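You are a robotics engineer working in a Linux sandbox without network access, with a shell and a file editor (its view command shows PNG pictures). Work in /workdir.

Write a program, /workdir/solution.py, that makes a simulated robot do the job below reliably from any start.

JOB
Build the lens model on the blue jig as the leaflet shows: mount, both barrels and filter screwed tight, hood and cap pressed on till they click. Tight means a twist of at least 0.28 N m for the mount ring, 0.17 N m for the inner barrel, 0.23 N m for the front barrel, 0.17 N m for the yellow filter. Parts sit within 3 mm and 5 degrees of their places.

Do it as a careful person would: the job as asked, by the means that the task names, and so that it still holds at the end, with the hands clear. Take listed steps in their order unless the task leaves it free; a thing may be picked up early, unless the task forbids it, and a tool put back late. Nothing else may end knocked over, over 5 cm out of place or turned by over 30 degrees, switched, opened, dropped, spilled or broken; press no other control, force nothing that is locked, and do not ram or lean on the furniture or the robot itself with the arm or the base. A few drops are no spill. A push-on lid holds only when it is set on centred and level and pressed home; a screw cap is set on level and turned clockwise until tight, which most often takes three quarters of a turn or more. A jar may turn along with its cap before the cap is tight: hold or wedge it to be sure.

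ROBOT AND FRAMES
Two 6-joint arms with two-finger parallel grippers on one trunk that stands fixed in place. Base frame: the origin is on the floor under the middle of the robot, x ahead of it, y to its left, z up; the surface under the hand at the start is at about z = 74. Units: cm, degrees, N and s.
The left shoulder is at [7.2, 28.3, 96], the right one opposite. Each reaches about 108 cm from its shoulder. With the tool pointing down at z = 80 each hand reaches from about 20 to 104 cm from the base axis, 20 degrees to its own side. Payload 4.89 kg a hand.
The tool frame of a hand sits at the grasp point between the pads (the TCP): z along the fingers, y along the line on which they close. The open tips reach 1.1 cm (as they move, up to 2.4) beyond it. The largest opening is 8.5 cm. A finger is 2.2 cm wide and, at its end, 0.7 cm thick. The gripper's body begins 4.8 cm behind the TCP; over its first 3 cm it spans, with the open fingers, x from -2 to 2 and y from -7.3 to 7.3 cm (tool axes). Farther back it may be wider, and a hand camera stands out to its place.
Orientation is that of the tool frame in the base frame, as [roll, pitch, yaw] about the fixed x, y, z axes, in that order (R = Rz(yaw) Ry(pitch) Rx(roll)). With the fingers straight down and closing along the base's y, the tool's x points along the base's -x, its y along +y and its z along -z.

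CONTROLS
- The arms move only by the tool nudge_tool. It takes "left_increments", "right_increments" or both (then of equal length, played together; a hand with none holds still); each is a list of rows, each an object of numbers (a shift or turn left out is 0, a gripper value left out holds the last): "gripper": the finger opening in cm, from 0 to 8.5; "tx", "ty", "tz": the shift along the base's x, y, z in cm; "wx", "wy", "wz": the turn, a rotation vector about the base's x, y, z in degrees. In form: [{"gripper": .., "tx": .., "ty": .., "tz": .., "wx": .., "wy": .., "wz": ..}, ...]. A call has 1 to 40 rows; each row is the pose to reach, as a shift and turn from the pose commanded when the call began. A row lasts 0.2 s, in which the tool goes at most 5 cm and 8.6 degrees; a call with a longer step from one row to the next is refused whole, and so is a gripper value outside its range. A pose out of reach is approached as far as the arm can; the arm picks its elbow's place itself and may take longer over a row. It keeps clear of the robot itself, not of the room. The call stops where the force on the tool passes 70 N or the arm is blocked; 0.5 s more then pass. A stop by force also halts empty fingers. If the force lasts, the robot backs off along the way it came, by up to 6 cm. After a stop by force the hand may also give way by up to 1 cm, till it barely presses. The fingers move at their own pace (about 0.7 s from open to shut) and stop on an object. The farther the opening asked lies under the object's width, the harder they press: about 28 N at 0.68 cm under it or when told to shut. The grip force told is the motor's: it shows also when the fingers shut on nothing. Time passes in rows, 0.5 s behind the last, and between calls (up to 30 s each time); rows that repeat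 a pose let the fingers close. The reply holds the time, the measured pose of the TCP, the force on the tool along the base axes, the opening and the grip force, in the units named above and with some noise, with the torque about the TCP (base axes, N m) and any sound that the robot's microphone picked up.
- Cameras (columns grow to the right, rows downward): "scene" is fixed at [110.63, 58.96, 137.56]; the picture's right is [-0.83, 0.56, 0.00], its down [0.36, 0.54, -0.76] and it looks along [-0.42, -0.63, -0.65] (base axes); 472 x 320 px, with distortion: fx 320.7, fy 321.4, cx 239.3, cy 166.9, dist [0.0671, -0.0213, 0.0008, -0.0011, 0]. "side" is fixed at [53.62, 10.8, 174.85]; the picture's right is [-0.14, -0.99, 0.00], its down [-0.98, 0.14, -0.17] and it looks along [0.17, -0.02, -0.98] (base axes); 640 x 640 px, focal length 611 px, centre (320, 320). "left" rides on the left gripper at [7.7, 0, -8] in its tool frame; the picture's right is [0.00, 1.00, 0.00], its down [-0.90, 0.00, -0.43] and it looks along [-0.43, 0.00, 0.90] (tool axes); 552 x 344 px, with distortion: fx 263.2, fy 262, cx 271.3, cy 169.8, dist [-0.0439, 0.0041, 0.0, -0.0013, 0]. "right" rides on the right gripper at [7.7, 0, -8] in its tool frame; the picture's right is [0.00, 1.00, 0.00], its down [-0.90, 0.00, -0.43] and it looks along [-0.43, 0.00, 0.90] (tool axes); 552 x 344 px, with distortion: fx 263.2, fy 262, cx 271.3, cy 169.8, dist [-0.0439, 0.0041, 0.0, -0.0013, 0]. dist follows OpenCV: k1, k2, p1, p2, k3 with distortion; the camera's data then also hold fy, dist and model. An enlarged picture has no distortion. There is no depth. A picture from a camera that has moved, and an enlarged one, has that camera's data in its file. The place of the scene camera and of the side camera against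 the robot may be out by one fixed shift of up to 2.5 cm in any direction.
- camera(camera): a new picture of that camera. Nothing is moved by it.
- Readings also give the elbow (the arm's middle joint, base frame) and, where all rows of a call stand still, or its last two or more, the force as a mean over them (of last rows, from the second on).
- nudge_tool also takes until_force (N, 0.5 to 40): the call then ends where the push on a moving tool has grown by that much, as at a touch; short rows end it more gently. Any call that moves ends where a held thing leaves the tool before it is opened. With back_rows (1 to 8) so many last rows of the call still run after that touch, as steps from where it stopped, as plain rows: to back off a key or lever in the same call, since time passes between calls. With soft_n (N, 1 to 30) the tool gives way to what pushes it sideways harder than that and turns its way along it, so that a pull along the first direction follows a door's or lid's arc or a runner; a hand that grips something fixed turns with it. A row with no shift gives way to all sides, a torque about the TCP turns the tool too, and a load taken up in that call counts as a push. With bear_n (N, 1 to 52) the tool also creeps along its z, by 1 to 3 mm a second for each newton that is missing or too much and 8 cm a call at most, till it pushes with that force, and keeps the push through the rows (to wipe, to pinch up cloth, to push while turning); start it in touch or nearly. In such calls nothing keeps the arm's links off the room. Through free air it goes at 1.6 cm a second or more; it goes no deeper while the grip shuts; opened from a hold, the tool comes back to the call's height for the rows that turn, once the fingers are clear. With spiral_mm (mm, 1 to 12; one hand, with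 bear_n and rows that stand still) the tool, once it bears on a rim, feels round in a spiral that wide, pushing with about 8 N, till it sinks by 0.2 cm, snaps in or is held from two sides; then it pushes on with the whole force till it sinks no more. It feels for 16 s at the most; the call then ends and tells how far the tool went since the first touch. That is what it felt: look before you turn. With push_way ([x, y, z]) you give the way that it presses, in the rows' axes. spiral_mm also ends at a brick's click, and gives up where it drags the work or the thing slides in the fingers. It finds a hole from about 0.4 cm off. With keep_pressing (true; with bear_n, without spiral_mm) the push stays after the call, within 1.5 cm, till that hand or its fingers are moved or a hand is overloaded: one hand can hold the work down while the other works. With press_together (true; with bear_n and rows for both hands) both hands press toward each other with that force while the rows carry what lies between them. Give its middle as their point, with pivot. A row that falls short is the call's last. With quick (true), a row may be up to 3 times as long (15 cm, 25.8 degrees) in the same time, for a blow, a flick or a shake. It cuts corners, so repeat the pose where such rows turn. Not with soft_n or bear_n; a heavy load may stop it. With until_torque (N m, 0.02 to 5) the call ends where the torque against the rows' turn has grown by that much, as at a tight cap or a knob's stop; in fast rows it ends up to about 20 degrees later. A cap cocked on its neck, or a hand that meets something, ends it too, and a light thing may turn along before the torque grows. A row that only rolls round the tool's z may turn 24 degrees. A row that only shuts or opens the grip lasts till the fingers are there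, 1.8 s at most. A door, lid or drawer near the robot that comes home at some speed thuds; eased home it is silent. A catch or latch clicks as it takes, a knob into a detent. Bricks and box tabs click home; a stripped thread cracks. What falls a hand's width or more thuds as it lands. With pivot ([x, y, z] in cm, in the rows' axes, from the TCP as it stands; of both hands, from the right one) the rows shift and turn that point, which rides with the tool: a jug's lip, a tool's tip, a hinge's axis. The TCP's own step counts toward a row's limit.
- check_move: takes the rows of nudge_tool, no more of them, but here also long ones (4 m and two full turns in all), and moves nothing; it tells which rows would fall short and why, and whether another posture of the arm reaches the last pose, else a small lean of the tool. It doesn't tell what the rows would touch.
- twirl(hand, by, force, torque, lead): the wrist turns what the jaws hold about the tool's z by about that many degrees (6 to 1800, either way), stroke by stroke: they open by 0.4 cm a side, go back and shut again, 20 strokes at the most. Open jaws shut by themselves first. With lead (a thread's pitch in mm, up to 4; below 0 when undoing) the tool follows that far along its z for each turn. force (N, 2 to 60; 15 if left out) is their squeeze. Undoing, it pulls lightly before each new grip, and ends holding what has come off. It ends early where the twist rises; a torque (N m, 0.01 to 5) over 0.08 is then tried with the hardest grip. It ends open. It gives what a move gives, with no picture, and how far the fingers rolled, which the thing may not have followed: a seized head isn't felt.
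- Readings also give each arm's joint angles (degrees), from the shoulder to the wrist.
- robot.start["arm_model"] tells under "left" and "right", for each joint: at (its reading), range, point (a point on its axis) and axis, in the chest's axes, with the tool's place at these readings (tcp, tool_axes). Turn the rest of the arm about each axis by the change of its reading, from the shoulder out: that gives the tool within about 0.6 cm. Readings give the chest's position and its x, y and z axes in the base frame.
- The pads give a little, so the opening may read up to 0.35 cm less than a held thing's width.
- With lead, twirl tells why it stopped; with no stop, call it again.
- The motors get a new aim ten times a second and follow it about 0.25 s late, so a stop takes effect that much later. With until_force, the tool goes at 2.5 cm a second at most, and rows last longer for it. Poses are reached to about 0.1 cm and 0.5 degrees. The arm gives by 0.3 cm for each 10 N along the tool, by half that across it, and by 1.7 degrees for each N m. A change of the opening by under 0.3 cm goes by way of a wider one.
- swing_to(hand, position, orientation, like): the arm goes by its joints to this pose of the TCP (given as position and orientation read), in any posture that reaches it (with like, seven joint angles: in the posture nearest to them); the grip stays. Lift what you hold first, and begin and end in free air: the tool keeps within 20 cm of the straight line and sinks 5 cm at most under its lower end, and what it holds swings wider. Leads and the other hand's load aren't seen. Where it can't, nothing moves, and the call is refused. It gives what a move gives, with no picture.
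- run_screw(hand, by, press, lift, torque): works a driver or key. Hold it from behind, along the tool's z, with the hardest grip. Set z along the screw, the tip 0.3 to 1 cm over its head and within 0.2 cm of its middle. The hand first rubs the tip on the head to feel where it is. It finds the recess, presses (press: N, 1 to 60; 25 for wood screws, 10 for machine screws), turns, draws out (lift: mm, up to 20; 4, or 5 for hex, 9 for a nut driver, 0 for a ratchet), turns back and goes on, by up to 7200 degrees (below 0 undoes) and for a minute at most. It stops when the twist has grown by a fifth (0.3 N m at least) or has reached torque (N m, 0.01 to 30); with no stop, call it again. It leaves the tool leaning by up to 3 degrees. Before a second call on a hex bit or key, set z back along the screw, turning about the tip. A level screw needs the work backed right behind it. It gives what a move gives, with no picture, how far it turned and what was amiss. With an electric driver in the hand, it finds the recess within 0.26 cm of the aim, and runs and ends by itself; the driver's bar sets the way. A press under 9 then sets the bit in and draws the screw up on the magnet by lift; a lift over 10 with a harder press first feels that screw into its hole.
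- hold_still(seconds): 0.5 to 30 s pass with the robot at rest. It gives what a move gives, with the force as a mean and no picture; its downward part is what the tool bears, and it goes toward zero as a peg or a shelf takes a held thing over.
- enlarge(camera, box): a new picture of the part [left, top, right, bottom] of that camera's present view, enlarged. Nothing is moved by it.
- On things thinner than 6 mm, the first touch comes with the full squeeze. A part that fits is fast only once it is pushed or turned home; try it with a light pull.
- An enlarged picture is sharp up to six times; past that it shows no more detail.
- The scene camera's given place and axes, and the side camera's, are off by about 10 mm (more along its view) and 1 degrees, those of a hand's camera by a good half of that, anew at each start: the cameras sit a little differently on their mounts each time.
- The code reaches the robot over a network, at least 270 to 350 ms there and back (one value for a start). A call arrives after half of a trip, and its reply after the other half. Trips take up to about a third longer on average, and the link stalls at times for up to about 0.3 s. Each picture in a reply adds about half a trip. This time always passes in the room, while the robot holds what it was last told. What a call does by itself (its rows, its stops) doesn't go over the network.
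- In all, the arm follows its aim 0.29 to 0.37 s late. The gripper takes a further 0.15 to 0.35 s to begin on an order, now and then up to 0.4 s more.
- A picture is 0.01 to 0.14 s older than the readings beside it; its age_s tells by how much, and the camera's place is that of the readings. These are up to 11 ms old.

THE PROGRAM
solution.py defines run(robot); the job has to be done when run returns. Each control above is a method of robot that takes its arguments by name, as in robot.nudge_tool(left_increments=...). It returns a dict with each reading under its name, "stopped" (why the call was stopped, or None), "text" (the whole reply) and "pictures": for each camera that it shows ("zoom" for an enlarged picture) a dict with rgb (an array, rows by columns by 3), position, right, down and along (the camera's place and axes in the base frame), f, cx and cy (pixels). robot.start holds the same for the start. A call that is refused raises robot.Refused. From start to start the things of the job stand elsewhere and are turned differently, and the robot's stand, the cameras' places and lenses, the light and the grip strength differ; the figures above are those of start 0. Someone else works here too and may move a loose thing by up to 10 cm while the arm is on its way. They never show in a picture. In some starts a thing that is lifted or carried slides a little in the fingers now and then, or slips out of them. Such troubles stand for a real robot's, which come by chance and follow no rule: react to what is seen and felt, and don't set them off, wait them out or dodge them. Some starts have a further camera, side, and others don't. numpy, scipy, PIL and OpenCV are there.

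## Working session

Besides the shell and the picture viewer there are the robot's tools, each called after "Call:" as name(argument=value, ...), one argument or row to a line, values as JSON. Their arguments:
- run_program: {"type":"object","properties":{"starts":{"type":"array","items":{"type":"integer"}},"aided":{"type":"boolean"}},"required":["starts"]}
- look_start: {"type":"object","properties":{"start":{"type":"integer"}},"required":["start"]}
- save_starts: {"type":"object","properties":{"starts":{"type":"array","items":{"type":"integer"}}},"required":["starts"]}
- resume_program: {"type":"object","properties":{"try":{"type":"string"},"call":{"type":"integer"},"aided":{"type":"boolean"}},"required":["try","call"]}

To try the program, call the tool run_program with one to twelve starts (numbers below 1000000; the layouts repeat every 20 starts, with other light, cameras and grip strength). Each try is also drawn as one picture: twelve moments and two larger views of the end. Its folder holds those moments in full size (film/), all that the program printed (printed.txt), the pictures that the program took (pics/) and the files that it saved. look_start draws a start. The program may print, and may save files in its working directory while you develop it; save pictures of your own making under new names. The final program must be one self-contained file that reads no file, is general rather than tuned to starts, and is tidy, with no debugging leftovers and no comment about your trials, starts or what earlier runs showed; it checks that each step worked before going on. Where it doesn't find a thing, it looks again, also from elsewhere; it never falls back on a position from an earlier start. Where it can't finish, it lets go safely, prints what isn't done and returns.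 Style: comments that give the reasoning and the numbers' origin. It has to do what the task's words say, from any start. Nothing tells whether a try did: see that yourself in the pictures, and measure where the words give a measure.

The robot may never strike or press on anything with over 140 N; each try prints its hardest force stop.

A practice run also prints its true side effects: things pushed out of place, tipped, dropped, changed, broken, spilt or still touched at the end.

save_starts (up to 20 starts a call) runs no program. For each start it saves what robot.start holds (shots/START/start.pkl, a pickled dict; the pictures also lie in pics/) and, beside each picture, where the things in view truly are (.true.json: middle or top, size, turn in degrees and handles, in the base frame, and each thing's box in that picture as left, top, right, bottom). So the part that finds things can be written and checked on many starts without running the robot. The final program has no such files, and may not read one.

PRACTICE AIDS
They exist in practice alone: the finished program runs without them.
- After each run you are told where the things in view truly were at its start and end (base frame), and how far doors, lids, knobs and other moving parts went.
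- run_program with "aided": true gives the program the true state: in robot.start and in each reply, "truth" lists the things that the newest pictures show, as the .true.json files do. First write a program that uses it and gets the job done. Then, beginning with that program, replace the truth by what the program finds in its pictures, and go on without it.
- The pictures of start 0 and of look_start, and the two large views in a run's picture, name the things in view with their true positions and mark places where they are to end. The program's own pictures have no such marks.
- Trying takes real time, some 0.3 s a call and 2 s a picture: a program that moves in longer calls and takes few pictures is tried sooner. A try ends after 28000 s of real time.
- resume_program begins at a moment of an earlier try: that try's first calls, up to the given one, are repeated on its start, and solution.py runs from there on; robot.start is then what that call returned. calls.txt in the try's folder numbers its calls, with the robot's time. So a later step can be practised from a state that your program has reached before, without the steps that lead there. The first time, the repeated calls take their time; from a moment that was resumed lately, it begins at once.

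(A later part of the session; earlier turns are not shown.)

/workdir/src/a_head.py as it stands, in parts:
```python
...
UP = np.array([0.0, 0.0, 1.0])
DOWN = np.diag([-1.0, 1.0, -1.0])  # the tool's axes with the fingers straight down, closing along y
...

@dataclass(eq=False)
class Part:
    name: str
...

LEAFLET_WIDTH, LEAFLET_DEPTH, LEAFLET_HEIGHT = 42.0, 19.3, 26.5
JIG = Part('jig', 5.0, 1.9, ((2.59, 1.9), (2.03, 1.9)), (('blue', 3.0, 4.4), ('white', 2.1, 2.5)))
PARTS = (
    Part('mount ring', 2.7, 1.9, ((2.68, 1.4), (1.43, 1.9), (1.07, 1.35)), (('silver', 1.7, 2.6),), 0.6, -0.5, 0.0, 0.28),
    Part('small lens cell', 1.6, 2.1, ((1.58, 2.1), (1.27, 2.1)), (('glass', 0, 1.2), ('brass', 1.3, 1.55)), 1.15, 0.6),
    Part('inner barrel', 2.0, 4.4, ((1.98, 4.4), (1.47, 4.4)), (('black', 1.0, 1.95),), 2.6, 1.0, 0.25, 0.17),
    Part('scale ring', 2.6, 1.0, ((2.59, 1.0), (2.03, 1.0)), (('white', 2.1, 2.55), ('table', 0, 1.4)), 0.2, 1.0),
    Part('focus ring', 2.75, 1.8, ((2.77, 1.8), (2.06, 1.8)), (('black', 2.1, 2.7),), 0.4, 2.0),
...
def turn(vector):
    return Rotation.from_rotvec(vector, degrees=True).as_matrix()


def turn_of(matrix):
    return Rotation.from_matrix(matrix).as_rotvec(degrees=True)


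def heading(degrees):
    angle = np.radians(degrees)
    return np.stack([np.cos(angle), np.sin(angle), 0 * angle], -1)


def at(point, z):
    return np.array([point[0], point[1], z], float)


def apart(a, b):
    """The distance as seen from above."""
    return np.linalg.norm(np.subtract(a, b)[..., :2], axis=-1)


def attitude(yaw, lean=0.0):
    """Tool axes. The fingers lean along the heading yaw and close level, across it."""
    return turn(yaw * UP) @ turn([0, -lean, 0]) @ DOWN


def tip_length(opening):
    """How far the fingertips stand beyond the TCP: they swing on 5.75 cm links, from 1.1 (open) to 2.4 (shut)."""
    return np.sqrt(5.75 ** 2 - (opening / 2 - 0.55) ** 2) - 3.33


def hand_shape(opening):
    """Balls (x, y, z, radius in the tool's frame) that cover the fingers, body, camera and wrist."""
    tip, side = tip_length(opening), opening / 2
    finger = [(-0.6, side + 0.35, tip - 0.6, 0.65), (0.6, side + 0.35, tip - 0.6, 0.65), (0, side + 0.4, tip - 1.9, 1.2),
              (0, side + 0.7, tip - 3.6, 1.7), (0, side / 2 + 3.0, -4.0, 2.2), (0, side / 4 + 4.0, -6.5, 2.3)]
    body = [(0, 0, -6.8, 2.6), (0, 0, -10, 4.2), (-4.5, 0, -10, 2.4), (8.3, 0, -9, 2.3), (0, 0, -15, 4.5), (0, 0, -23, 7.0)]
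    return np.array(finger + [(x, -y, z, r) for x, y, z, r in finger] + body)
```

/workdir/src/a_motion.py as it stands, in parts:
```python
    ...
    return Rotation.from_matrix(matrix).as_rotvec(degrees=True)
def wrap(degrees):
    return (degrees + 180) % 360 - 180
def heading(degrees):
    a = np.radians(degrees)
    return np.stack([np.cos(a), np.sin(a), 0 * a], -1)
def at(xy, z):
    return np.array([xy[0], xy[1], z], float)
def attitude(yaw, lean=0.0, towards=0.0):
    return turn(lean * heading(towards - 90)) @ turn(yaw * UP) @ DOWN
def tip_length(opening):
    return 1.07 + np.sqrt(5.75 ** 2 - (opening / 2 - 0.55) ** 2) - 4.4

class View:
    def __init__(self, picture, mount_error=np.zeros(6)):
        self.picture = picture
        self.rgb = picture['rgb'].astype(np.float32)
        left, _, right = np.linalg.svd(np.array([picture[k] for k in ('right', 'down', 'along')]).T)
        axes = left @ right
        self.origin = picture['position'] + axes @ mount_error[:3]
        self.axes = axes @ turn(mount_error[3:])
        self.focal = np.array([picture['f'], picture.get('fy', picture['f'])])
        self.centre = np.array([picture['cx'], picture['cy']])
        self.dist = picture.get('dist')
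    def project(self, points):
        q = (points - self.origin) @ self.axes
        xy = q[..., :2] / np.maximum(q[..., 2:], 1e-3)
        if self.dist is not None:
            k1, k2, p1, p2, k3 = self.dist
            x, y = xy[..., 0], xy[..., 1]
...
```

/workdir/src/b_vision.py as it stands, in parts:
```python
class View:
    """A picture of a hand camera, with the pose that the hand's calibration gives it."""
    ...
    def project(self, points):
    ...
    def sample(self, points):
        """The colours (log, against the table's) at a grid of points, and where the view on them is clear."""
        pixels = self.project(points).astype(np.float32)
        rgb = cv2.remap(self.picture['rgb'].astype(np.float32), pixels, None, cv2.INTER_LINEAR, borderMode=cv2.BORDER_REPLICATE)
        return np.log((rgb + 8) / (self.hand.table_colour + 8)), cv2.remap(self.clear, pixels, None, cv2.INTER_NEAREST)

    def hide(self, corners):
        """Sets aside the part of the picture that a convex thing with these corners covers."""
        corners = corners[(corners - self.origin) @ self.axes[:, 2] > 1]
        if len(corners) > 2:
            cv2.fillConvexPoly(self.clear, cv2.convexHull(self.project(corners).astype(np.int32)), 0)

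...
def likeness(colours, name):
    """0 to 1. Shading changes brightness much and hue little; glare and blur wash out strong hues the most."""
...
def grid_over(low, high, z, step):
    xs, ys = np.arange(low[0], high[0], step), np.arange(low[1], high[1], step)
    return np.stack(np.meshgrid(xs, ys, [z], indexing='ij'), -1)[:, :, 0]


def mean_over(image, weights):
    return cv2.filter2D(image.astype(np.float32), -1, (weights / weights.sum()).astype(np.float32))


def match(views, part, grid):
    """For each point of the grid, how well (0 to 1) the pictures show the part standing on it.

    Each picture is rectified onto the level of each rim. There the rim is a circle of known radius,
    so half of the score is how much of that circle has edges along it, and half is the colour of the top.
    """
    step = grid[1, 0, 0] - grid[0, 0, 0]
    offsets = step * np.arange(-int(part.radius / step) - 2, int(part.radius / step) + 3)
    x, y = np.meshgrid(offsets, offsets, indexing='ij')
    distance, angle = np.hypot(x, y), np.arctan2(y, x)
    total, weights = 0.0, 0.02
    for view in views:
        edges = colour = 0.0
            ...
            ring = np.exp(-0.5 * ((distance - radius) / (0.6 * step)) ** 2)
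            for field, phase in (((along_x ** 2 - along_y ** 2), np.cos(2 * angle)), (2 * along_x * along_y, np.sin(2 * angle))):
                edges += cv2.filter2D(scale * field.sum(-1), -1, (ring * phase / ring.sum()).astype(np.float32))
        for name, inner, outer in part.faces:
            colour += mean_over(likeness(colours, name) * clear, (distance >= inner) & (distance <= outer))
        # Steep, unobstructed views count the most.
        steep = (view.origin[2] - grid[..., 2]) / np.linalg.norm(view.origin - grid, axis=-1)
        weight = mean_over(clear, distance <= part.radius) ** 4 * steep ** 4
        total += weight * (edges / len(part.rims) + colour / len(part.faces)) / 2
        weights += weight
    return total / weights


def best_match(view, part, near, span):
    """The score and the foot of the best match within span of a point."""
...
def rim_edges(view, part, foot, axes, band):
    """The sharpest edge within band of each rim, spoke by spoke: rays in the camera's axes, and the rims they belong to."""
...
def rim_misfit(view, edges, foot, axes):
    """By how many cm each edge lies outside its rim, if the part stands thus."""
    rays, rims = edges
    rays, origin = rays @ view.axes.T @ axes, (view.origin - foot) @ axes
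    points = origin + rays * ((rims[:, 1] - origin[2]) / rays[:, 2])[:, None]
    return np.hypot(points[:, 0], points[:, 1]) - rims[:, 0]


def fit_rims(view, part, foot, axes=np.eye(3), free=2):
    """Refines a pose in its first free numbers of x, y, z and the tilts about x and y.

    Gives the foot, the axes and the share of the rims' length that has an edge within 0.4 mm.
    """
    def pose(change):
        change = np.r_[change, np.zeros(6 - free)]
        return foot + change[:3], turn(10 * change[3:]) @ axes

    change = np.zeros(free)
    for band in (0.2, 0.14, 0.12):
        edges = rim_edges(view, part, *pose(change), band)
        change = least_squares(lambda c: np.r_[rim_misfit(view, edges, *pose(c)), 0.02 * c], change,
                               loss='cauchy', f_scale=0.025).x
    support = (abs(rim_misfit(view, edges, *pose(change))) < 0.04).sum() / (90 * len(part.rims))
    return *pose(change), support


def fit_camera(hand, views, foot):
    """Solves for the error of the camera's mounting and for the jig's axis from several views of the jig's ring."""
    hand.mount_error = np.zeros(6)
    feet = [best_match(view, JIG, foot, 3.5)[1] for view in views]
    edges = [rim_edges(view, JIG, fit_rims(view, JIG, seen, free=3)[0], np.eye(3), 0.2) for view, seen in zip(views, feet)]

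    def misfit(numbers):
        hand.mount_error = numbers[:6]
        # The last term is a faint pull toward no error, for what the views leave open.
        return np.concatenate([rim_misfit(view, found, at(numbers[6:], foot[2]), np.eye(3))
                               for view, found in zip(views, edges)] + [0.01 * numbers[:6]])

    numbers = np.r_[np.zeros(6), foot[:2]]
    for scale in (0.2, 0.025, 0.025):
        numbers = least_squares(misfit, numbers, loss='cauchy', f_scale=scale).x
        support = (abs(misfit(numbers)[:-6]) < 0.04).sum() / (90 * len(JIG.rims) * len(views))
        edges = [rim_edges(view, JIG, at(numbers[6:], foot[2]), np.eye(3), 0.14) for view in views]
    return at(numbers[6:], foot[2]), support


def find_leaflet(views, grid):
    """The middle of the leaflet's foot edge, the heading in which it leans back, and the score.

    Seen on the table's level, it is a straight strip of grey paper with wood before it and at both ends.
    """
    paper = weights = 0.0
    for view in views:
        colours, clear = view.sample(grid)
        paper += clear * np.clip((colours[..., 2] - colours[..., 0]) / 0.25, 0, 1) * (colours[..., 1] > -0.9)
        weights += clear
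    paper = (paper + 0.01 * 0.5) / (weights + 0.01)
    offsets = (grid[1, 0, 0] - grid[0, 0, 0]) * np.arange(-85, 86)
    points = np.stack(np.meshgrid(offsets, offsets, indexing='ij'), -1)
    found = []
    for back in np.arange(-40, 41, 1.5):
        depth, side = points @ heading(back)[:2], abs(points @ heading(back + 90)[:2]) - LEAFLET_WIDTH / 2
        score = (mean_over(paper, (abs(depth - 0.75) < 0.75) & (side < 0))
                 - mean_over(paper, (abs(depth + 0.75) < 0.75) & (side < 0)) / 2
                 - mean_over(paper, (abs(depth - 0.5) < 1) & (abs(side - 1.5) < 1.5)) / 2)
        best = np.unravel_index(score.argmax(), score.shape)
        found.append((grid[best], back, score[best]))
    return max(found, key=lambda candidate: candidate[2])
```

```bash
cd /workdir; mv src/a_motion.py work/a_motion_old.py; python3 - <<'E'
s=open('src/a_head.py').read()
a=s.index('def attitude'); b=s.index('def tip_length')
s=s[:a]+'''def wrap(degrees):
    return (degrees + 180) % 360 - 180


def pose_at(position, yaw=0.0, lean=0.0, towards=0.0):
    """A pose is x, y, z, the tool's tilts about x and y, and its yaw, so that poses can be blended linearly."""
    return np.r_[position, lean * heading(towards - 90)[:2], yaw]


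def axes_of(pose):
    return turn(pose[..., 3:] * [1, 1, 0]) @ turn(pose[..., 3:] * UP) @ DOWN


def shifted(pose, shift):
    return pose + np.r_[shift, 0, 0, 0]


def with_z(pose, z):
    return shifted(pose, (z - pose[2]) * UP)


def leg(start, end, pace):
    """Poses from start to end, at most pace cm and 8 degrees (a row allows 8.6) apart."""
    count = int(np.ceil(max(np.linalg.norm((end - start)[:3]) / pace, np.linalg.norm((end - start)[3:]) / 8, 0.1)))
    return start + np.arange(1, count + 1)[:, None] / count * (end - start)


'''+s[b:]
s=s.replace('''@dataclass(eq=False)
class Part''','''class Setback(Exception):
    """A step did not work out; it may be tried again."""


@dataclass(eq=False)
class Part''')
open('src/a_head.py','w').write(s)
s=open('src/b_vision.py').read()
s=s.replace("total += weight * (edges / len(part.rims) + colour / len(part.faces)) / 2","total += weight * np.sqrt(np.maximum(edges / len(part.rims), 0) * (0.1 + 0.9 * colour / len(part.faces)))")
s=s.replace("so half of the score is how much of that circle has edges along it, and half is the colour of the top.","and the score joins how much of that circle has edges along it with how well the top's colours agree.")
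a=s.index('def fit_rims'); b=s.index('def fit_camera')
s=s[:a]+'''def fit_rims(view, part, foot, axes=np.eye(3), free=(0, 1)):
    """Refines a part's pose in those of its own x, y, z and tilts about x and y that are free.

    Gives the foot, the axes and the share of the rims' length that has an edge within 0.4 mm.
    """
    def pose(numbers):
        change = np.zeros(6)
        change[list(free)] = numbers
        return foot + axes @ change[:3], axes @ turn(10 * change[3:])

    numbers = np.zeros(len(free))
    for band in (0.2, 0.14, 0.12):
        edges = rim_edges(view, part, *pose(numbers), band)
        numbers = least_squares(lambda n: np.r_[rim_misfit(view, edges, *pose(n)), 0.02 * n], numbers,
                                loss='cauchy', f_scale=0.025).x
    support = (abs(rim_misfit(view, edges, *pose(numbers))) < 0.04).sum() / (90 * len(part.rims))
    return *pose(numbers), support


'''+s[b:]
s=s.replace("free=3)[0]","free=(0, 1, 2))[0]")
s=s.replace('''def find_leaflet''','''def find_jig(views, grid):
    """The middle of the largest patch of the jig's blue, and the share of a plate that it fills."""
    blue = weights = 0.01
    for view in views:
        colours, clear = view.sample(grid + UP)
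        blue += clear * likeness(colours, 'blue')
        weights += clear
    offsets = (grid[1, 0, 0] - grid[0, 0, 0]) * np.arange(-20, 21)
    score = mean_over((blue - 0.01) / weights, np.hypot(*np.meshgrid(offsets, offsets)) < JIG.radius + 0.6)
    best = np.unravel_index(score.argmax(), score.shape)
    return grid[best], score[best]


def find_leaflet''')
open('src/b_vision.py','w').write(s)
E
cat > src/c_hand.py <<'E'


class Hand:
    """One arm with its gripper and camera."""

    def __init__(self, robot, name):
        self.robot, self.name = robot, name
        self.mount_error = np.zeros(6)  # shift (cm) and turn (degrees) of the camera, in its own axes
        self.doubt = 0.9                # how far off the camera may be, till it is calibrated
        self.table_colour = None
        self.heard = ''
        model = robot.start['arm_model'][name]
        joints, axes = np.array(model['point']), np.array(model['axis'])
        self.base = joints[0] + robot.start['chest position']
        self.side = (joints[6] - joints[0]) @ axes[1]
        self.arm_length = sum(np.linalg.norm(np.cross(joints[b] - joints[a], axes[1])) for a, b in ((1, 3), (3, 4)))
        self.wrist_link = abs((joints[6] - joints[5]) @ axes[5])
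        self.tool_length = abs((model['tcp'] - joints[5]) @ axes[6])
        self.read(robot.start)
        self.aim = self.pose
        self.first_view = View(robot.start['pictures'][name], self)
        self.first_position, self.first_axes = self.position, self.axes

    def read(self, reply):
        self.reply = reply
        self.heard += str(reply.get('heard', ''))
        self.opening = reply[self.name + '_grip_width']
        self.position = np.array(reply[self.name + '_position'])
        self.axes = Rotation.from_euler('xyz', reply[self.name + '_orientation'], degrees=True).as_matrix()
        tilt = np.cross(self.axes[:, 2], UP)
        tilt = np.degrees(tilt) / np.sinc(np.arcsin(np.linalg.norm(tilt)) / np.pi)
        self.pose = np.r_[self.position, tilt[:2], turn_of(turn(-tilt) @ self.axes @ DOWN)[2]]
        # Of the yaws that are a whole turn apart, keep the one that the wrist is really wound to.
        wound = self.bearing(self.position) + self.posture(self.pose)[1]
        self.pose[5] = wound + wrap(self.pose[5] - wound)

    def bearing(self, point):
        """The heading of the arm's plane when the wrist stands over a point."""
        offset = point[..., :2] - self.base[:2]
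        return np.degrees(np.arctan2(offset[..., 1], offset[..., 0]) - np.arcsin(self.side / apart(point[..., :2], self.base[:2])))

    def posture(self, pose):
        """By how many cm the arm could stretch farther in this pose, and the roll of its last joint."""
        axes = axes_of(pose)
        wrist = pose[..., :3] - self.tool_length * axes[..., 2]
        link = np.cross(axes[..., 2], heading(self.bearing(wrist) + 90))
        link /= np.linalg.norm(link, axis=-1, keepdims=True)
        span = wrist - self.wrist_link * link - self.base
        roll = np.arctan2(-(axes[..., 1] * link).sum(-1), -(axes[..., 0] * link).sum(-1))
        return self.arm_length - np.sqrt((span ** 2).sum(-1) - self.side ** 2), np.degrees(roll)

    def reaches(self, pose):
        """With the elbow still bent by 15 degrees, and the roll 5 degrees inside its stops at 175."""
        spare, roll = self.posture(pose)
        return (spare > 0.7) & (abs(roll) < 170) & (abs(pose[..., 5] - self.bearing(pose) - roll) < 90)

    def play(self, poses, grip=None, **options):
        """Runs through the poses, one a row. Tells whether something stopped the hand."""
        while len(poses):
            # A call holds 40 rows, and its turns have to stay under half a turn to be unambiguous.
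            count = min(40, (np.maximum.accumulate(abs(poses[:, 5] - self.aim[5])) < 160).sum())
            steps = np.c_[poses[:count, :3] - self.aim[:3], turn_of(axes_of(poses[:count]) @ axes_of(self.aim).T)]
            rows = [dict(zip(('tx', 'ty', 'tz', 'wx', 'wy', 'wz'), step)) for step in steps.tolist()]
            if grip is not None:
                rows = [dict(row, gripper=float(grip)) for row in rows]
            self.read(self.robot.nudge_tool(**{self.name + '_increments': rows}, **options))
            # Rows count from the last commanded pose, which isn't told. After a plain move it lies between
            # the pose asked for and the one read (which scatters by 0.6 mm); otherwise it is where the hand is.
            goal, poses = poses[count - 1], poses[count:]
            plain = not self.reply['stopped'] and 'bear_n' not in options and np.linalg.norm((self.pose - goal)[:3]) < 0.6
            self.aim = (self.pose + goal) / 2 if plain else self.pose
            if self.reply['stopped']:
                return True
        return False

    def move(self, *goals, pace=4.5, grip=None):
        """Goes through free air, slowing into each goal so that no corner is cut."""
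        poses = [self.aim]
        for goal in goals:
            start = poses[-1]
            poses += list(leg(start, goal, pace))[:-1]
            rest = goal - poses[-1]
            poses += [goal - share * rest for share in ((0.4, 0.12, 0.03, 0) if np.linalg.norm(rest[:3]) > 1 else (0,))]
        if self.play(np.array(poses[1:]), grip) or np.linalg.norm((self.pose - goals[-1])[:3]) > 1.0:
            raise Setback(f'the {self.name} hand did not get through ({self.reply["stopped"] or "out of reach"})')

    def settle(self, goal):
        """Corrects the pose till the readings agree with it to 0.7 mm and 0.4 degrees of tilt."""
        for _ in range(5):
            if np.linalg.norm((self.pose - goal)[:3]) < 0.07 and np.linalg.norm((self.pose - goal)[3:5]) < 0.4:
                break
            self.move(goal, pace=0.8)

    def feel(self, goal, pace=0.2, force=4.0):
        """Goes on till it touches. A stop acts 0.3 s late: at 0.2 cm a row that is 0.3 cm or 10 N more."""
        return self.play(leg(self.aim, goal, pace), until_force=force)

    def bear(self, force, rows=5, **options):
        self.play(np.tile(self.aim, (rows, 1)), bear_n=force, **options)

    def grip(self, opening):
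        self.play(np.tile(self.aim, (2, 1)), opening)

    def overview(self):
        picture = self.robot.camera(camera=self.name)['pictures'][self.name]
        if self.table_colour is None:
            # The fingers take up the lowest third of the picture; the rest is mostly table.
            self.table_colour = np.median(picture['rgb'][:len(picture['rgb']) * 3 // 5], axis=(0, 1)).astype(np.float32)
        return View(picture, self)

    def look(self, point, radius):
        """An enlarged picture of what lies within radius of a point."""
        # The camera rides on the hand, so the point shows where it would have in the first picture.
        view = self.first_view
        point = self.first_position + self.first_axes @ self.axes.T @ (point - self.position)
        half = view.focal[0] * radius / ((point - view.origin) @ view.axes[:, 2]) * view.size / view.size[1]
        half = np.minimum(half, view.size / 2)
        middle = np.clip(view.project(point), half, view.size - half)
        box = np.r_[middle - half, middle + half].round().astype(int).tolist()
        return View(self.robot.enlarge(camera=self.name, box=box)['pictures']['zoom'], self)
E
cat > src/d_bench.py <<'E'


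class Bench:
    """What is known of the table: where things stand, and how much room they leave a hand."""

    def __init__(self):
        self.table = 74.0    # as told for the start; felt anew once the jig is found
        self.jig = None      # the point of the table under the jig's axis
        self.leaflet = None  # the middle of its foot edge, and the heading in which it leans back
        self.feet = {}       # where the loose parts stand
        self.built = []

    def area(self, step):
        """A grid over all of the table that an arm can reach."""
        return grid_over((30, -52), (118, 58), self.table, step)

    def seat(self, part):
        return self.jig + (JIG.height + part.seat) * UP

    def top(self):
        return max([self.table + JIG.height] + [self.seat(part)[2] + part.height for part in self.built])

    def leaflet_corners(self):
        foot, back = self.leaflet
        profile = (-0.5 * heading(back), LEAFLET_DEPTH * heading(back), LEAFLET_HEIGHT * (UP + LEAFLET_SLOPE * heading(back)))
        return np.array([foot + side * LEAFLET_WIDTH / 2 * heading(back + 90) + corner for side in (-1, 1) for corner in profile])

    def mask(self, view):
        """Sets aside the leaflet, whose drawings look like parts, and the model built so far."""
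        view.hide(self.leaflet_corners())
        circle = self.jig + 2.9 * heading(np.arange(0, 360, 30))
        view.hide(np.r_[circle + UP, circle + (self.top() - self.table) * UP])
        return view

    def room(self, centres, radii, skip=None):
        """The gap between each ball and the nearest thing on the table, the part skip excepted."""
        posts = [(self.jig, 2.9, self.top()), (self.jig, JIG.radius * np.sqrt(2), self.table + 1.0)]
        posts += [(foot, part.radius, foot[2] + part.height) for part, foot in self.feet.items() if part is not skip]
        outside = [np.stack([apart(centres, foot) - radius, centres[..., 2] - top], -1) for foot, radius, top in posts]
        foot, back = self.leaflet
        depth, side, height = np.moveaxis((centres - foot) @ turn(back * UP), -1, 0)
        face = (LEAFLET_SLOPE * height - depth) / np.hypot(1, LEAFLET_SLOPE)
        outside.append(np.stack([face, abs(side) - LEAFLET_WIDTH / 2, height - LEAFLET_HEIGHT], -1))
        gaps = [np.linalg.norm(np.maximum(out, 0), axis=-1) + np.minimum(out.max(-1), 0) for out in outside]
        return np.min(gaps, axis=0) - radii

    def hand_room(self, poses, opening, skip=None, load=None):
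        """For each pose, the least gap left by the hand and by its load (the part held and its foot in the tool's frame)."""
        balls = hand_shape(opening)
        if load is not None:
            part, foot = load
            ring = foot + (part.radius - 0.3) * heading(np.arange(0, 360, 45)) - 0.3 * UP
            balls = np.r_[balls, np.c_[ring, np.full(len(ring), 0.3)]]
        centres = poses[:, None, :3] + balls[:, :3] @ np.swapaxes(axes_of(poses), 1, 2)
        return self.room(centres, balls[:, 3], skip).min(1)

    def route(self, hand, goal, opening, load=None):
        """The shortest of a few ways to the goal that keeps 1.5 cm from everything, or comes nearest to that."""
        start, away = hand.aim, -heading(self.leaflet[1])
        high = max(start[2], goal[2])
        ways = [[goal], [with_z(start, high), goal], [with_z(goal, high), goal]]
        for share in (0.4, 0.7):
            corner = with_z(start + share * (goal - start), start[2])
            ways.append([corner, with_z(corner, high), goal])
        for z in (high, max(high, self.top() + 5)):
            for first, last in ((0, 0), (0, 12), (12, 0), (12, 12), (22, 22)):
                ways.append([with_z(start, z), shifted(with_z(start, z), first * away), shifted(with_z(goal, z), last * away),
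                             with_z(goal, z), goal])
        # An outstretched hand can't rise where it is; it has to come in first.
        for pull in (8, 16):
            inner_start, inner_goal = (shifted(pose, -pull * heading(hand.bearing(pose))) for pose in (start, goal))
            ways += [[inner_start, with_z(inner_start, high), goal], [with_z(inner_goal, high), inner_goal, goal]]

        def cost(way):
            poses = np.concatenate([leg(a, b, 1.0) for a, b in zip([start] + way, way) if abs(b - a).max() > 0.01] + [goal[None]])
            spare, roll = hand.posture(poses)
            lack = np.r_[1.5 - self.hand_room(poses, opening, load=load), 3 * (0.6 - spare), abs(roll) - 171]
            return (np.maximum(lack, 0) ** 2).sum() + 0.01 * len(poses)

        way = min(ways, key=cost)
        return [b for a, b in zip([start] + way, way[:-1]) if abs(b - a).max() > 0.01 and abs(b - goal).max() > 0.01] + [goal]

    def place_parts(self, views, wanted):
        """Finds the wanted parts in the pictures.

        Look-alikes, such as the two lens cells, are told apart by giving each its own spot so that the scores' sum is greatest.
        """
        grid = self.area(0.18)
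        scores = np.array([match(views, part, grid) for part in wanted])
        best = scores.max(0)
        # No two parts stand closer than 3 cm (17 steps), middle to middle.
        spots = np.argwhere((best == maximum_filter(best, 25)) & (best > 0.25))
        nearby = np.array([maximum_filter(score, 13)[tuple(spots.T)] for score in scores])
        for part in wanted:
            self.feet.pop(part, None)
        for row, column in zip(*linear_sum_assignment(nearby, maximize=True)):
            if nearby[row, column] > 0.3:
                score = np.where(apart(grid, grid[tuple(spots[column])]) < 1.6, scores[row], 0)
                self.feet[wanted[row]] = grid[np.unravel_index(score.argmax(), score.shape)]
E
sed -i 's/^LEAFLET_WIDTH, LEAFLET_DEPTH, LEAFLET_HEIGHT = 42.0, 19.3, 26.5/LEAFLET_WIDTH, LEAFLET_DEPTH, LEAFLET_HEIGHT = 42.0, 19.3, 26.5\nLEAFLET_SLOPE = 0.58  # it leans back by 30 degrees/' src/a_head.py
cat > src/e_job.py <<'E'


def grasp_pose(part, foot, yaw, lean=0.0):
    """The pose that holds a part standing at foot. A leaning finger's lower corner takes the place of its tip."""
    pose = pose_at(foot, yaw, lean, yaw)
    slant = np.radians(abs(lean))
    # The point 0.8 cm up the pad lies on the part's axis; the corner is half a finger's width (1.1 cm) to its side.
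    pad = foot + (part.tips + 0.8 * np.cos(slant) + 1.1 * np.sin(slant)) * UP
    pose[:3] = pad - (tip_length(2 * part.radius) - 0.8) * axes_of(pose)[:, 2]
    return pose


def opening_for(part):
    """0.7 cm of air on either side."""
    return 2 * part.radius + 1.4


class Job:
    def __init__(self, robot):
        self.robot = robot
        self.hands = [Hand(robot, 'left'), Hand(robot, 'right')]
        self.bench = Bench()
        self.held = None  # the hand, the part in it, and the part's foot in the tool's frame

    # Moving about

    def travel(self, hand, goal, grip=None):
        """Takes a hand to a pose in free air, after the other has made way."""
        for other in self.hands:
            if other is not hand:
                self.park(other)
        self.go(hand, goal, grip)

    def go(self, hand, goal, grip=None):
        load = self.held[1:] if self.held and self.held[0] is hand else None
        way = [goal] if self.bench.jig is None else self.bench.route(hand, goal, max(hand.opening, grip or 0), load)
        hand.move(*way, pace=3.0 if load else 4.5, grip=grip)

    def park(self, hand):
        """In front of its own shoulder, above the leaflet's top, the hand is out of everything's way."""
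        home = pose_at([50, hand.base[1], self.bench.table + 30])
        if apart(hand.pose, home) > 3:
            self.go(hand, home, 8.5)

    def hover_z(self):
        """At this height the fingertips pass 1.5 cm over the tallest loose part."""
        return self.bench.table + 8.0

    # Finding things

    def survey(self, round_number=0):
        """Pictures of the whole table from 30 cm up, which clears the leaflet. Each round looks from other places."""
        views = []
        spread = (0, 8, -8, 15)[round_number % 4]
        for hand, y in zip(self.hands, (24 + spread, -12 - spread)):
            for x, lean in ((46, 0), (64, 0), (82, 12)):
                self.travel(hand, pose_at([x - abs(spread) / 2, y, self.bench.table + 30], 0, lean), 8.5)
                views.append(hand.overview())
        return views

    def calibrate(self, hand):
        """Views the jig's ring from all round and from several heights, leaning as far as the arm's reach demands."""
        ring, views = self.bench.jig + JIG.height * UP, []
        bearing = hand.bearing(ring)
        for roll, place in ((0, (0, 0, 7)), (-65, (1, 4, 17)), (-130, (0, 0, 7)), (-20, (0, -5, 19)), (65, (0, -3, 11)), (130, (0, 2, 8))):
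            for lean in range(0, 50, 5):
                pose = pose_at(ring, bearing + roll, lean, bearing)
                pose[:3] -= axes_of(pose) @ place
                if hand.reaches(pose):
                    self.travel(hand, pose, 8.5)
                    views.append(hand.look(ring, 5.0))
                    break
        jig, support = fit_camera(hand, views, self.bench.jig) if len(views) > 3 else (None, 0)
        if support < 0.4:
            raise Setback(f'the {hand.name} camera does not make out the ring of the jig')
        hand.doubt = 0.15
        return jig, views

    def feel_height(self, hand):
        """Touches the jig's ring with both fingertips, which gives the table's height in the arm's own terms."""
        opening = 4.0
        pose = pose_at(self.bench.jig + (JIG.height + tip_length(opening)) * UP, hand.aim[5])
        self.travel(hand, shifted(pose, 3 * UP), opening)
        if not hand.feel(shifted(pose, -3 * UP), 0.15, 3.0):
            raise Setback('the jig is not felt where it was seen')
        hand.bear(4, 3)
        self.bench.table = self.bench.jig[2] = hand.position[2] - tip_length(hand.opening) - JIG.height
        hand.move(with_z(hand.aim, self.hover_z()))

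    def prepare(self, round_number):
        bench = self.bench
        views = self.survey(round_number)
        jig, blue = find_jig(views, bench.area(0.3))
        *leaflet, paper = find_leaflet(views, bench.area(0.3))
        if blue < 0.2 or paper < 0.25:
            raise Setback('the jig or the leaflet is not found')
        bench.jig, bench.leaflet = jig, leaflet
        near, far = sorted(self.hands, key=lambda hand: apart(hand.base, jig))
        bench.jig, near_views = self.calibrate(near)
        self.feel_height(near)
        bench.jig = fit_camera(near, near_views, bench.jig)[0]
        if apart(self.calibrate(far)[0], bench.jig) > 0.25:
            raise Setback('the two cameras disagree on the place of the jig')
        bench.leaflet = find_leaflet(views, bench.area(0.3))[:2]
        bench.place_parts([bench.mask(view) for view in views], PARTS)

    def search(self, part):
        """Looks over the table again for all that is still loose."""
        for round_number in range(4):
            views = [self.bench.mask(view) for view in self.survey(round_number)]
            self.bench.place_parts(views, [loose for loose in PARTS if loose not in self.bench.built])
            if part in self.bench.feet:
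                return
        raise Setback(f'the {part.name} is nowhere to be seen')

    def sight(self, hand, part):
        """Measures a part from close above, and makes sure that it is that part and stands upright."""
        foot = self.bench.feet.pop(part)
        view = hand.look(foot + part.height * UP, part.radius + 2)
        score, foot = best_match(view, part, foot, 1.8)
        if score < 0.5:
            # It may have been moved; the whole picture takes in about 10 cm round the hand.
            score, foot = best_match(self.bench.mask(hand.overview()), part, foot, 11)
            if score < 0.5:
                raise Setback(f'the {part.name} is not where it was')
            self.bench.feet[part] = foot
            return False
        self.bench.feet[part] = fit_rims(view, part, foot)[0]
        return True

    # Picking up and putting down

    def reaches_model(self, hand, part):
        pose = grasp_pose(part, at(self.bench.jig, self.bench.top() + 3), hand.bearing(self.bench.jig))
        return hand.reaches(pose)

    def grasps(self, hand, part, foot, lean):
        """The hand's grasps of a part at this lean that it reaches, from above as well, with the room that each leaves."""
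        poses = np.array([grasp_pose(part, foot, hand.bearing(foot) + roll, sign * lean)
                          for sign in ((1, -1) if lean else (1,)) for roll in range(-165, 166, 11)])
        above = np.array([with_z(pose, max(pose[2] + 4.5, self.hover_z())) for pose in poses])
        poses = poses[hand.reaches(poses) & hand.reaches(above)]
        return poses, self.bench.hand_room(poses, opening_for(part), skip=part) if len(poses) else np.zeros(0)

    def choose_grasp(self, part):
        """The hand and pose to take a part with, and whether it can go straight onto the model from there.

        For that the fingers must point straight down. A part that no hand can take so is first brought nearer.
        """
        options = []
        for hand in self.hands:
            for lean in range(0, 41, 5):
                direct = lean == 0 and self.reaches_model(hand, part)
                for pose, room in zip(*self.grasps(hand, part, self.bench.feet[part], lean)):
                    # Room beyond 1.2 cm gains nothing. A leaning hand sees best with its camera on the upper side.
                    camera_low = axes_of(pose)[2, 0] < -0.05
                    cost = (6 * max(0, 1.2 - room) ** 2 + (0 if direct else 2) + lean / 10 + camera_low * lean / 20
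                            + apart(pose, hand.aim) / 100 + abs(pose[5] - hand.aim[5]) / 400
                            + max(0, -np.sign(hand.base[1]) * pose[1] - 15))  # not into the other arm's place
                    options.append((cost, hand, pose, direct))
        if not options:
            raise Setback(f'the {part.name} is out of reach')
        return min(options, key=lambda option: option[0])[1:]

    def pick(self, part):
        """Takes a part off the table. Tells whether the hand can set it on the model as it holds it."""
        for _ in range(4):
            if part not in self.bench.feet:
                self.search(part)
            hand, pose, direct = self.choose_grasp(part)
            before = self.bench.feet[part]
            self.travel(hand, with_z(pose, max(pose[2] + 3, self.hover_z())), opening_for(part))
            if self.sight(hand, part) and apart(self.bench.feet[part], before) < 0.8:
                break
        else:
            raise Setback(f'the {part.name} is not seen clearly')
        foot = self.bench.feet[part]
        pose = shifted(pose, foot - before)
        above = with_z(pose, hand.aim[2])
        hand.move(with_z(pose, min(above[2], foot[2] + part.height + 3.2)), pace=1.5)
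        if hand.feel(pose, 0.4, 6.0) and hand.position[2] > pose[2] + 0.3:
            hand.move(above)
            del self.bench.feet[part]
            raise Setback(f'something is under the fingers beside the {part.name}')
        hand.settle(pose)
        hand.grip(0)
        # The fingers centre the part between them; along x it stays where it stood.
        self.held = hand, part, (foot - hand.position) @ hand.axes * [1, 0, 1]
        self.upright = hand.axes.T @ turn(hand.pose[5] * UP)
        if abs(hand.opening - 2 * part.radius) > 0.3:
            self.let_go()
            raise Setback(f'the fingers missed the {part.name}')
        del self.bench.feet[part]
        self.last_seen = foot
        hand.move(with_z(pose, max(pose[2] + 5.5, self.hover_z())), pace=1.5)
        return direct

    def let_go(self):
        """Opens the fingers and rises clear of the part."""
        hand, part, foot = self.held
        top = (hand.position + hand.axes @ foot)[2] + part.height
        hand.grip(opening_for(part))
        self.held = None
        hand.move(with_z(hand.aim, max(top + 3.2, self.hover_z())), pace=2.0)

    def check_hold(self):
        """Looks at the part between the fingers and notes where it is there. Tells whether it is still held square."""
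        hand, part, local = self.held
        foot, axes = hand.position + hand.axes @ local, hand.axes @ self.upright
        view = hand.look(foot + part.height * UP, part.radius + 1.2)
        seen, seen_axes, support = fit_rims(view, part, foot, axes, free=(0, 2, 4))
        return True

    def set_down(self):
        """Stands the held part on the nearest free spot from which a hand can take it straight onto the model."""
        hand, part, local = self.held
        bench, lean = self.bench, np.linalg.norm(hand.aim[3:5])
        lean *= np.sign(hand.aim[3:5] @ heading(hand.aim[5] - 90)[:2])
        # The table is convex, so what lies between the things on it is table too.
        known = [bench.jig + 14 * heading(angle) for angle in range(0, 360, 45)] + [self.last_seen] + list(bench.feet.values())
        outline = cv2.convexHull(np.float32(known)[:, :2])
        spots = bench.area(1.5).reshape(-1, 3)
        spots = spots[bench.room(spots, part.radius) > 3.0]
        for spot in spots[np.argsort(apart(spots, hand.position) + 0.3 * apart(spots, bench.jig))]:
            if cv2.pointPolygonTest(outline, spot[:2].tolist(), False) < 0:
                continue
            takers = [self.grasps(taker, part, spot + heading(taker.bearing(spot)), 0)[1]
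                      for taker in self.hands if self.reaches_model(taker, part) and spot[1] * np.sign(taker.base[1]) > -15]
            if not any((room > 1.2).any() for room in takers):
                continue
            for swing in (0, 20, -20, 45, -45, 90, -90):
                pose = pose_at(spot, hand.aim[5] + swing, lean, hand.aim[5] + swing)
                pose[:3] -= axes_of(pose) @ local
                above = shifted(pose, 5.5 * UP)
                if hand.reaches(pose) and hand.reaches(above) and bench.hand_room(pose[None], opening_for(part))[0] > 1.2:
                    self.travel(hand, above)
                    hand.feel(shifted(pose, 1.2 * UP), 0.5)
                    hand.feel(shifted(pose, -0.5 * UP), 0.15, 3.0)
                    bench.feet[part] = at(hand.position + hand.axes @ local, bench.table)
                    self.let_go()
                    return
        raise Setback(f'there is no free spot for the {part.name}')

    # Building

    def over_seat(self, z):
        """The pose that holds the part's foot on the model's axis at height z."""
        hand, part, local = self.held
        pose = pose_at(at(self.bench.jig, z), self.yaw_at_model(hand))
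        return shifted(pose, -axes_of(pose) @ local)

    def yaw_at_model(self, hand):
        bearing = hand.bearing(self.bench.jig)
        return bearing + np.clip(hand.aim[5] - bearing, -150, 150)

    def set_on(self):
        """Lowers the held part onto its seat and lets go of it."""
        hand, part, _ = self.held
        bench = self.bench
        self.travel(hand, self.over_seat(bench.top() + 1.6))
        self.check_hold()
        hand.move(self.over_seat(bench.top() + 0.5), pace=0.6)
        hand.settle(self.over_seat(bench.top() + 0.5))
        seated = self.over_seat(bench.seat(part)[2] + part.travel)
        hand.heard = ''
        hand.feel(shifted(seated, -0.3 * UP))
        hand.bear(15 if part.clicks else 6)
        if hand.position[2] > seated[2] + 0.2:
            hand.bear(10, spiral_mm=4)
        if hand.position[2] > seated[2] + 0.2:
            hand.move(self.over_seat(bench.top() + 1.6), pace=1.0)
            raise Setback(f'the {part.name} does not go down onto its seat')
        self.let_go()
        return hand

    def check_seat(self, hand, part, rise):
        foot = self.bench.seat(part) + rise * UP
        view = hand.look(foot + part.height * UP, part.radius + 1.5)
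        return fit_rims(view, part, foot)

    def screw(self, hand, part):
        """Turns the part till it stops and the twist is half as much again as the job asks for."""
        turns = 0.0
        for _ in range(4):
            left = max(0.0, part.travel - turns * LEAD / 10)
            pose = grasp_pose(part, self.bench.seat(part) + (left + 0.1) * UP, self.yaw_at_model(hand))
            hand.move(pose, pace=1.5, grip=opening_for(part))
            hand.settle(pose)
            hand.read(self.robot.twirl(hand=hand.name, by=1440, force=25, torque=1.5 * part.twist + 0.02, lead=LEAD))
            hand.aim = hand.pose
            turns += abs(float(str(hand.reply['fingers rolled']).split()[0])) / 360
            if 'rose to the torque' in hand.reply['text']:
                break
        else:
            raise Setback(f'the {part.name} does not get tight')
        hand.move(with_z(hand.aim, self.bench.seat(part)[2] + part.height + 3.2), pace=2.0)

    def press(self, hand, part):
        """Pushes on the part's rim with both fingertips, harder each time, till it clicks."""
        opening = 2 * part.radius - 1.0
        pose = pose_at(self.bench.seat(part) + (part.height + tip_length(opening)) * UP, self.yaw_at_model(hand))
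        for force in (22, 35):
            if 'snap' in hand.heard:
                return
            hand.move(shifted(pose, 1.2 * UP), pace=1.0, grip=opening)
            hand.feel(pose)
            hand.bear(force, 8)
            hand.move(shifted(pose, 1.2 * UP), pace=1.0)
        if 'snap' not in hand.heard:
            raise Setback(f'the {part.name} does not click')

    def add(self, part):
        while not self.pick(part):
            self.set_down()
        hand = self.set_on()
        self.check_seat(hand, part, part.travel if part.twist else 0)
        self.bench.built.append(part)
        if part.twist:
            self.screw(hand, part)
        if part.clicks:
            self.press(hand, part)

    def recover(self):
        if self.held:
            hand, part, _ = self.held
            if abs(hand.opening - 2 * part.radius) > 0.5:
                self.held = None
            else:
                self.set_down()

    def insist(self, step, tries):
        for number in range(tries):
            try:
                self.recover()
                return step(number)
            except Setback as setback:
                print(f'{setback}; trying again' if number < tries - 1 else setback)
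        raise Setback('gave up')


def run(robot):
    job = Job(robot)
    try:
        job.insist(job.prepare, 3)
        for part in PARTS:
            job.insist(lambda _: job.add(part), 4)
    except Setback:
        print('Not done:', ', '.join(part.name for part in PARTS if part not in job.bench.built))
    for hand in job.hands:
        job.park(hand)
E
sed -i 's/^JIG = Part/LEAD = 0.75  # mm a turn: the barrels sink by 2.3 mm in three turns\nJIG = Part/' src/a_head.py
cat > src/z_dev.py <<'E'


# ---------------------------------------------------------------- development wrapper
import pickle, time, inspect, traceback
np.set_printoptions(precision=2, suppress=True, linewidth=200)
DEV = dict(views=[], log=open('log.txt', 'w', buffering=1), t0=time.time(), job=None, tag='')
TRUE_NAME = {'focus ring': 'ribbed focus ring'}
def note(*a):
    j = DEV['job']
    t = max(h.reply['time_s'] for h in j.hands) if j else 0
    print(f'[{t:6.1f} {time.time()-DEV["t0"]:5.0f}]', *a, file=DEV['log'])
def true_things():
    j = DEV['job']
    if 'truth' not in j.robot.start: return {}
    return {t['name']: t for t in DEV.get('truth', [])}
def _wrap(cls, name, after):
    f = getattr(cls, name) if cls else globals()[name]
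    def g(*a, **k):
        try:
            r = f(*a, **k)
        except Setback as e:
            note('  !!', name, e); raise
        after(r, *a, **k); return r
    if cls: setattr(cls, name, g)
    else: globals()[name] = g
def _keep(v, h, *a):
    caller = [f.function for f in inspect.stack()[2:5]]
    j = DEV['job']; held = j.held and (j.held[1].name, j.held[2].copy())
    DEV['views'].append(dict(picture=v.picture, hand=h.name, position=h.position, axes=h.axes, opening=h.opening, caller=caller, part=DEV['tag'],
        mount_error=h.mount_error.copy(), table_colour=h.table_colour, args=a, held=held, upright=getattr(j, 'upright', None), truth=true_things(), time=h.reply['time_s'],
        jig=None if j.bench.jig is None else j.bench.jig.copy(), top=None if j.bench.jig is None else j.bench.top()))
    note('   picture', len(DEV['views']) - 1, caller[0])
_wrap(Hand, 'look', _keep); _wrap(Hand, 'overview', _keep)
def _played(r, h, poses, grip=None, **o):
    if r or o or 'heard' in h.reply or grip == 0:
        note('   play', h.name, o, 'grip', grip, 'pose', h.pose, 'off', (h.pose - poses[-1])[:3], 'F', h.reply[h.name + '_force'], 'w', h.opening, h.reply[h.name + '_grip_force'], h.reply['stopped'] or '', h.reply.get('heard', ''))
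_wrap(Hand, 'play', _played)
_wrap(Hand, 'settle', lambda r, h, goal: note('   settled', h.pose - goal))
def _fit(r, view, part, foot, axes=np.eye(3), free=(0, 1)):
    if part is not JIG:
        t = true_things().get(TRUE_NAME.get(part.name, part.name))
        note('   fit', part.name, free, r[0], 'change', (r[0] - foot) @ axes, turn_of(axes.T @ r[1])[:2], f'support {r[2]:.2f}', ('true', t['centre'], t['foot_top_z'], t['tilt']) if t else '')
_wrap(None, 'fit_rims', _fit)
_wrap(None, 'best_match', lambda r, v, part, near, span: part is not JIG and note('   match', part.name, f'{r[0]:.2f}', r[1], 'moved', (r[1] - near)[:2]))
_wrap(None, 'fit_camera', lambda r, h, v, f: note('camera', h.name, h.mount_error, r))
_wrap(None, 'find_jig', lambda r, *a: note('jig', r))
_wrap(None, 'find_leaflet', lambda r, *a: note('leaflet', r))
_wrap(Bench, 'place_parts', lambda r, b, v, w: note('parts', {p.name: f[:2] for p, f in b.feet.items()}, 'missing', [p.name for p in w if p not in b.feet]))
def _route(r, b, h, goal, opening, load=None):
    poses = np.concatenate([leg(a, c, 1.0) for a, c in zip([h.aim] + r, r)])
    room = b.hand_room(poses, opening, load=load).min()
    if room < 1.0 or len(r) > 3: note('   route', h.name, h.aim, '->', goal, len(r), f'room {room:.2f}')
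_wrap(Bench, 'route', _route)
_wrap(Job, 'choose_grasp', lambda r, j, part: note('grasp', part.name, r[0].name, r[1], r[2], 'room', j.bench.hand_room(r[1][None], opening_for(part), skip=part)))
_wrap(Job, 'feel_height', lambda r, j, h: note('table', j.bench.table))
_wrap(Job, 'set_down', lambda r, j: note('set down'))
for _n in ('pick', 'set_on', 'screw', 'press', 'prepare'): _wrap(Job, _n, lambda *a: None)
_add = Job.add
def _add2(j, part):
    DEV['tag'] = part.name; note('=====', part.name); return _add(j, part)
Job.add = _add2
_init = Job.__init__
def _init2(j, robot):
    _init(j, robot); DEV['job'] = j
Job.__init__ = _init2
class _Spy:
    def __init__(s, robot): s._r = robot; s.start = robot.start; s.Refused = robot.Refused
    def __getattr__(s, n):
        def call(**k):
            r = getattr(s._r, n)(**k)
            if n in ('camera', 'enlarge') and 'truth' in r: DEV['truth'] = r['truth']
            if n == 'twirl':
                note('   twirl', k, {q: r[q] for q in r if q.startswith(k['hand']) and 'elbow' not in q and 'joint' not in q}, [l for l in r['text'].split('\n') if not l.startswith(('left', 'right', 'chest', 'time_s'))])
            return r
        return call
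_run = run
def run(robot):
    try:
        _run(_Spy(robot))
    except Exception:
        note(traceback.format_exc()); print(traceback.format_exc()[-600:])
    note('end')
    for v in DEV['views']:
        v['picture'] = dict(v['picture'], rgb=cv2.imencode('.png', v['picture']['rgb'])[1])
    pickle.dump(DEV['views'], open('views.pkl', 'wb'))
E
cat > build.sh <<'E'
#!/bin/bash
cd /workdir
cat src/a_head.py src/b_vision.py src/c_hand.py src/d_bench.py src/e_job.py > work/core.py
if [ "$1" = final ]; then cp work/core.py solution.py; else cat work/core.py src/z_dev.py > solution.py; fi
python3 -m py_compile solution.py
E
chmod +x build.sh; ./build.sh; grep -n "fingers rolled" -r runs/008_start14/printed.txt | head -3 | cut -c1-600
```

```text
8:twirl      t=63.5 p=[72.99, 4.98, 77.97] o=[179.7, 0.0, 85.6] F=[0.1, -0.2, 1.5] T=[-0.03, 0.02, -0.01] w=6.81 g=0.0 j6=-75.6 ['fingers rolled: 76.0', 'strokes: 4', 'stopped: the twist at the wrist rose to the torque asked for']
30:twirl      t=172.2 p=[73.04, 4.92, 81.91] o=[179.7, 0.3, 59.8] F=[0.3, -0.7, -0.9] T=[0.03, 0.03, -0.03] w=5.87 g=0.0 j6=-101.5 ['fingers rolled: 120.0', 'strokes: 2']
32:twirl      t=190.6 p=[73.0, 5.0, 81.89] o=[180.0, 0.4, 59.9] F=[0.4, 0.8, -0.1] T=[0.03, -0.02, -0.03] w=5.9 g=0.1 j6=-101.4 ['fingers rolled: 120.0', 'strokes: 2']
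```

```bash
cd /workdir; cat > work/t4.py <<'E'
import pickle, time, json, glob
exec(open('/workdir/work/core.py').read())
np.set_printoptions(precision=1,suppress=True,linewidth=200)
class R: pass
r=R(); r.start=pickle.load(open('/workdir/shots/3/start.pkl','rb'))
j=Job(r); print([h.pose for h in j.hands],[h.posture(h.pose) for h in j.hands])
D=pickle.load(open('/workdir/runs/010_start3/data.pkl','rb')); TN={'focus ring':'ribbed focus ring'}
b=j.bench; b.jig=np.array([78,10,74.]); b.leaflet=(np.array([97.3,7.08,74]),-10)
b.feet={p:at(D['T0'][TN.get(p.name,p.name)]['centre'],74) for p in PARTS}
for p in PARTS:
    t=time.time(); h,pose,direct=j.choose_grasp(p); t1=time.time()
    print(p.name,b.feet[p],h.name,pose,direct,b.hand_room(pose[None],opening_for(p),skip=p),np.round(h.posture(pose),1),[w for w in b.route(h,with_z(pose,82),7)],round(t1-t,1),round(time.time()-t1,1))
    b.feet.pop(p); b.built.append(p); h.aim=pose_at(at(b.jig,max(82,b.top()+3.2)),pose[5])
E
python3 work/t4.py
```

```text
[array([ 52.5,  36.4, 108.2,   0. ,  -0. ,  -0. ]), array([ 65.8, -23.2,  98.5,  -0. ,   0. ,   0. ])] [(np.float64(31.31140694871481), np.float64(-9.704388256727668)), (np.float64(23.940722210771867), np.float64(-5.115770509332625))]
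mount ring [75.2 22.6 74. ] left [75.2 22.6 76.6 -0.  -0.  -4.9] True [1.5] [20.9 -0. ] [array([75.2, 22.6, 82. ,  0. ,  0. , -4.9])] 0.1 0.1
small lens cell [87.4  4.9 74. ] left [87.4  4.9 77.5 -0.  -0.  -4.9] True [1.8] [ 3. 11.] [array([87.4,  4.9, 82. ,  0. ,  0. , -4.9])] 0.1 0.0
inner barrel [82.8 44.2 74. ] left [ 82.8  44.2  78.8  -0.   -0.  -10.3] True [7.9] [ 15.7 -22. ] [array([ 82.8,  44.2,  82. ,   0. ,   0. , -10.3])] 0.1 0.0
scale ring [75.7 -2.7 74. ] left [ 75.7  -2.7  76.2  -0.   -0.  -12.4] True [1.4] [ 9.9 11. ] [array([ 76.4,   1.1,  84.5,   0. ,   0. , -11.7]), array([ 75.7,  -2.7,  82. ,   0. ,   0. , -12.4])] 0.1 0.0
focus ring [56.1 32.4 74. ] left [ 56.1  32.4  76.4  -0.   -0.  -17.6] True [10.8] [ 42.2 -22. ] [array([ 69.2,  19. ,  84.5,   0. ,   0. , -14.5]), array([ 56.1,  32.4,  82. ,   0. ,   0. , -17.6])] 0.1 0.0
aperture ring [62.6  9.4 74. ] left [ 62.6   9.4  76.2  -0.   -0.  -18.1] True [3.6] [27.6 -0. ] [array([ 71.8,   9.8,  84.5,   0. ,   0. , -17.8]), array([ 62.6,   9.4,  82. ,   0. ,   0. , -18.1])] 0.1 0.0
iris unit [74.7 34.  74. ] left [ 74.7  34.   77.1  -0.   -0.  -17.5] True [8.3] [ 23.6 -22. ] [array([ 76.7,  19.6,  84.5,   0. ,   0. , -17.8]), array([ 74.7,  34. ,  82. ,   0. ,   0. , -17.5])] 0.1 0.0
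large lens cell [67.  21.2 74. ] left [ 67.   21.2  76.9  -0.   -0.  -17.8] True [6.3] [ 28.4 -11. ] [array([ 70.3,  17.8,  85.5,   0. ,   0. , -17.7]), array([ 67. ,  21.2,  82. ,   0. ,   0. , -17.8])] 0.1 0.0
front barrel [ 79.5 -15.8  74. ] right [ 79.5 -15.8  77.9  -0.   -0.   -1.3] True [12.4] [ 14.6 -11. ] [array([ 79.5, -15.8,  82. ,   0. ,   0. ,  -1.3])] 0.1 0.0
yellow filter [66.5  0.7 74. ] right [66.5  0.7 76.6  0.  -0.   2.8] True [4.8] [ 18.7 -22. ] [array([73.4,  6.3, 87.4,  0. ,  0. ,  0.4]), array([66.5,  0.7, 82. ,  0. ,  0. ,  2.8])] 0.1 0.0
lens hood [105.7  33.1  74. ] left [105.3  33.4  77.4 -14.1 -20.6 145.6] False [1.6] [  1.2 141.7] [array([ 78. ,  10. ,  90.1,   0. ,   0. , -17.8]), array([105.3,  33.4,  90.1, -14.1, -20.6, 145.6]), array([105.3,  33.4,  82. , -14.1, -20.6, 145.6])] 0.1 0.0
hood cap [88.  19.7 74. ] left [ 88.   19.7  76.5   0.    0.  147.9] True [2.3] [  7.6 154. ] [array([ 85. ,  16.8,  90.6,   0. ,   0. , 147.2]), array([ 88. ,  19.7,  82. ,   0. ,   0. , 147.9])] 0.1 0.0
```

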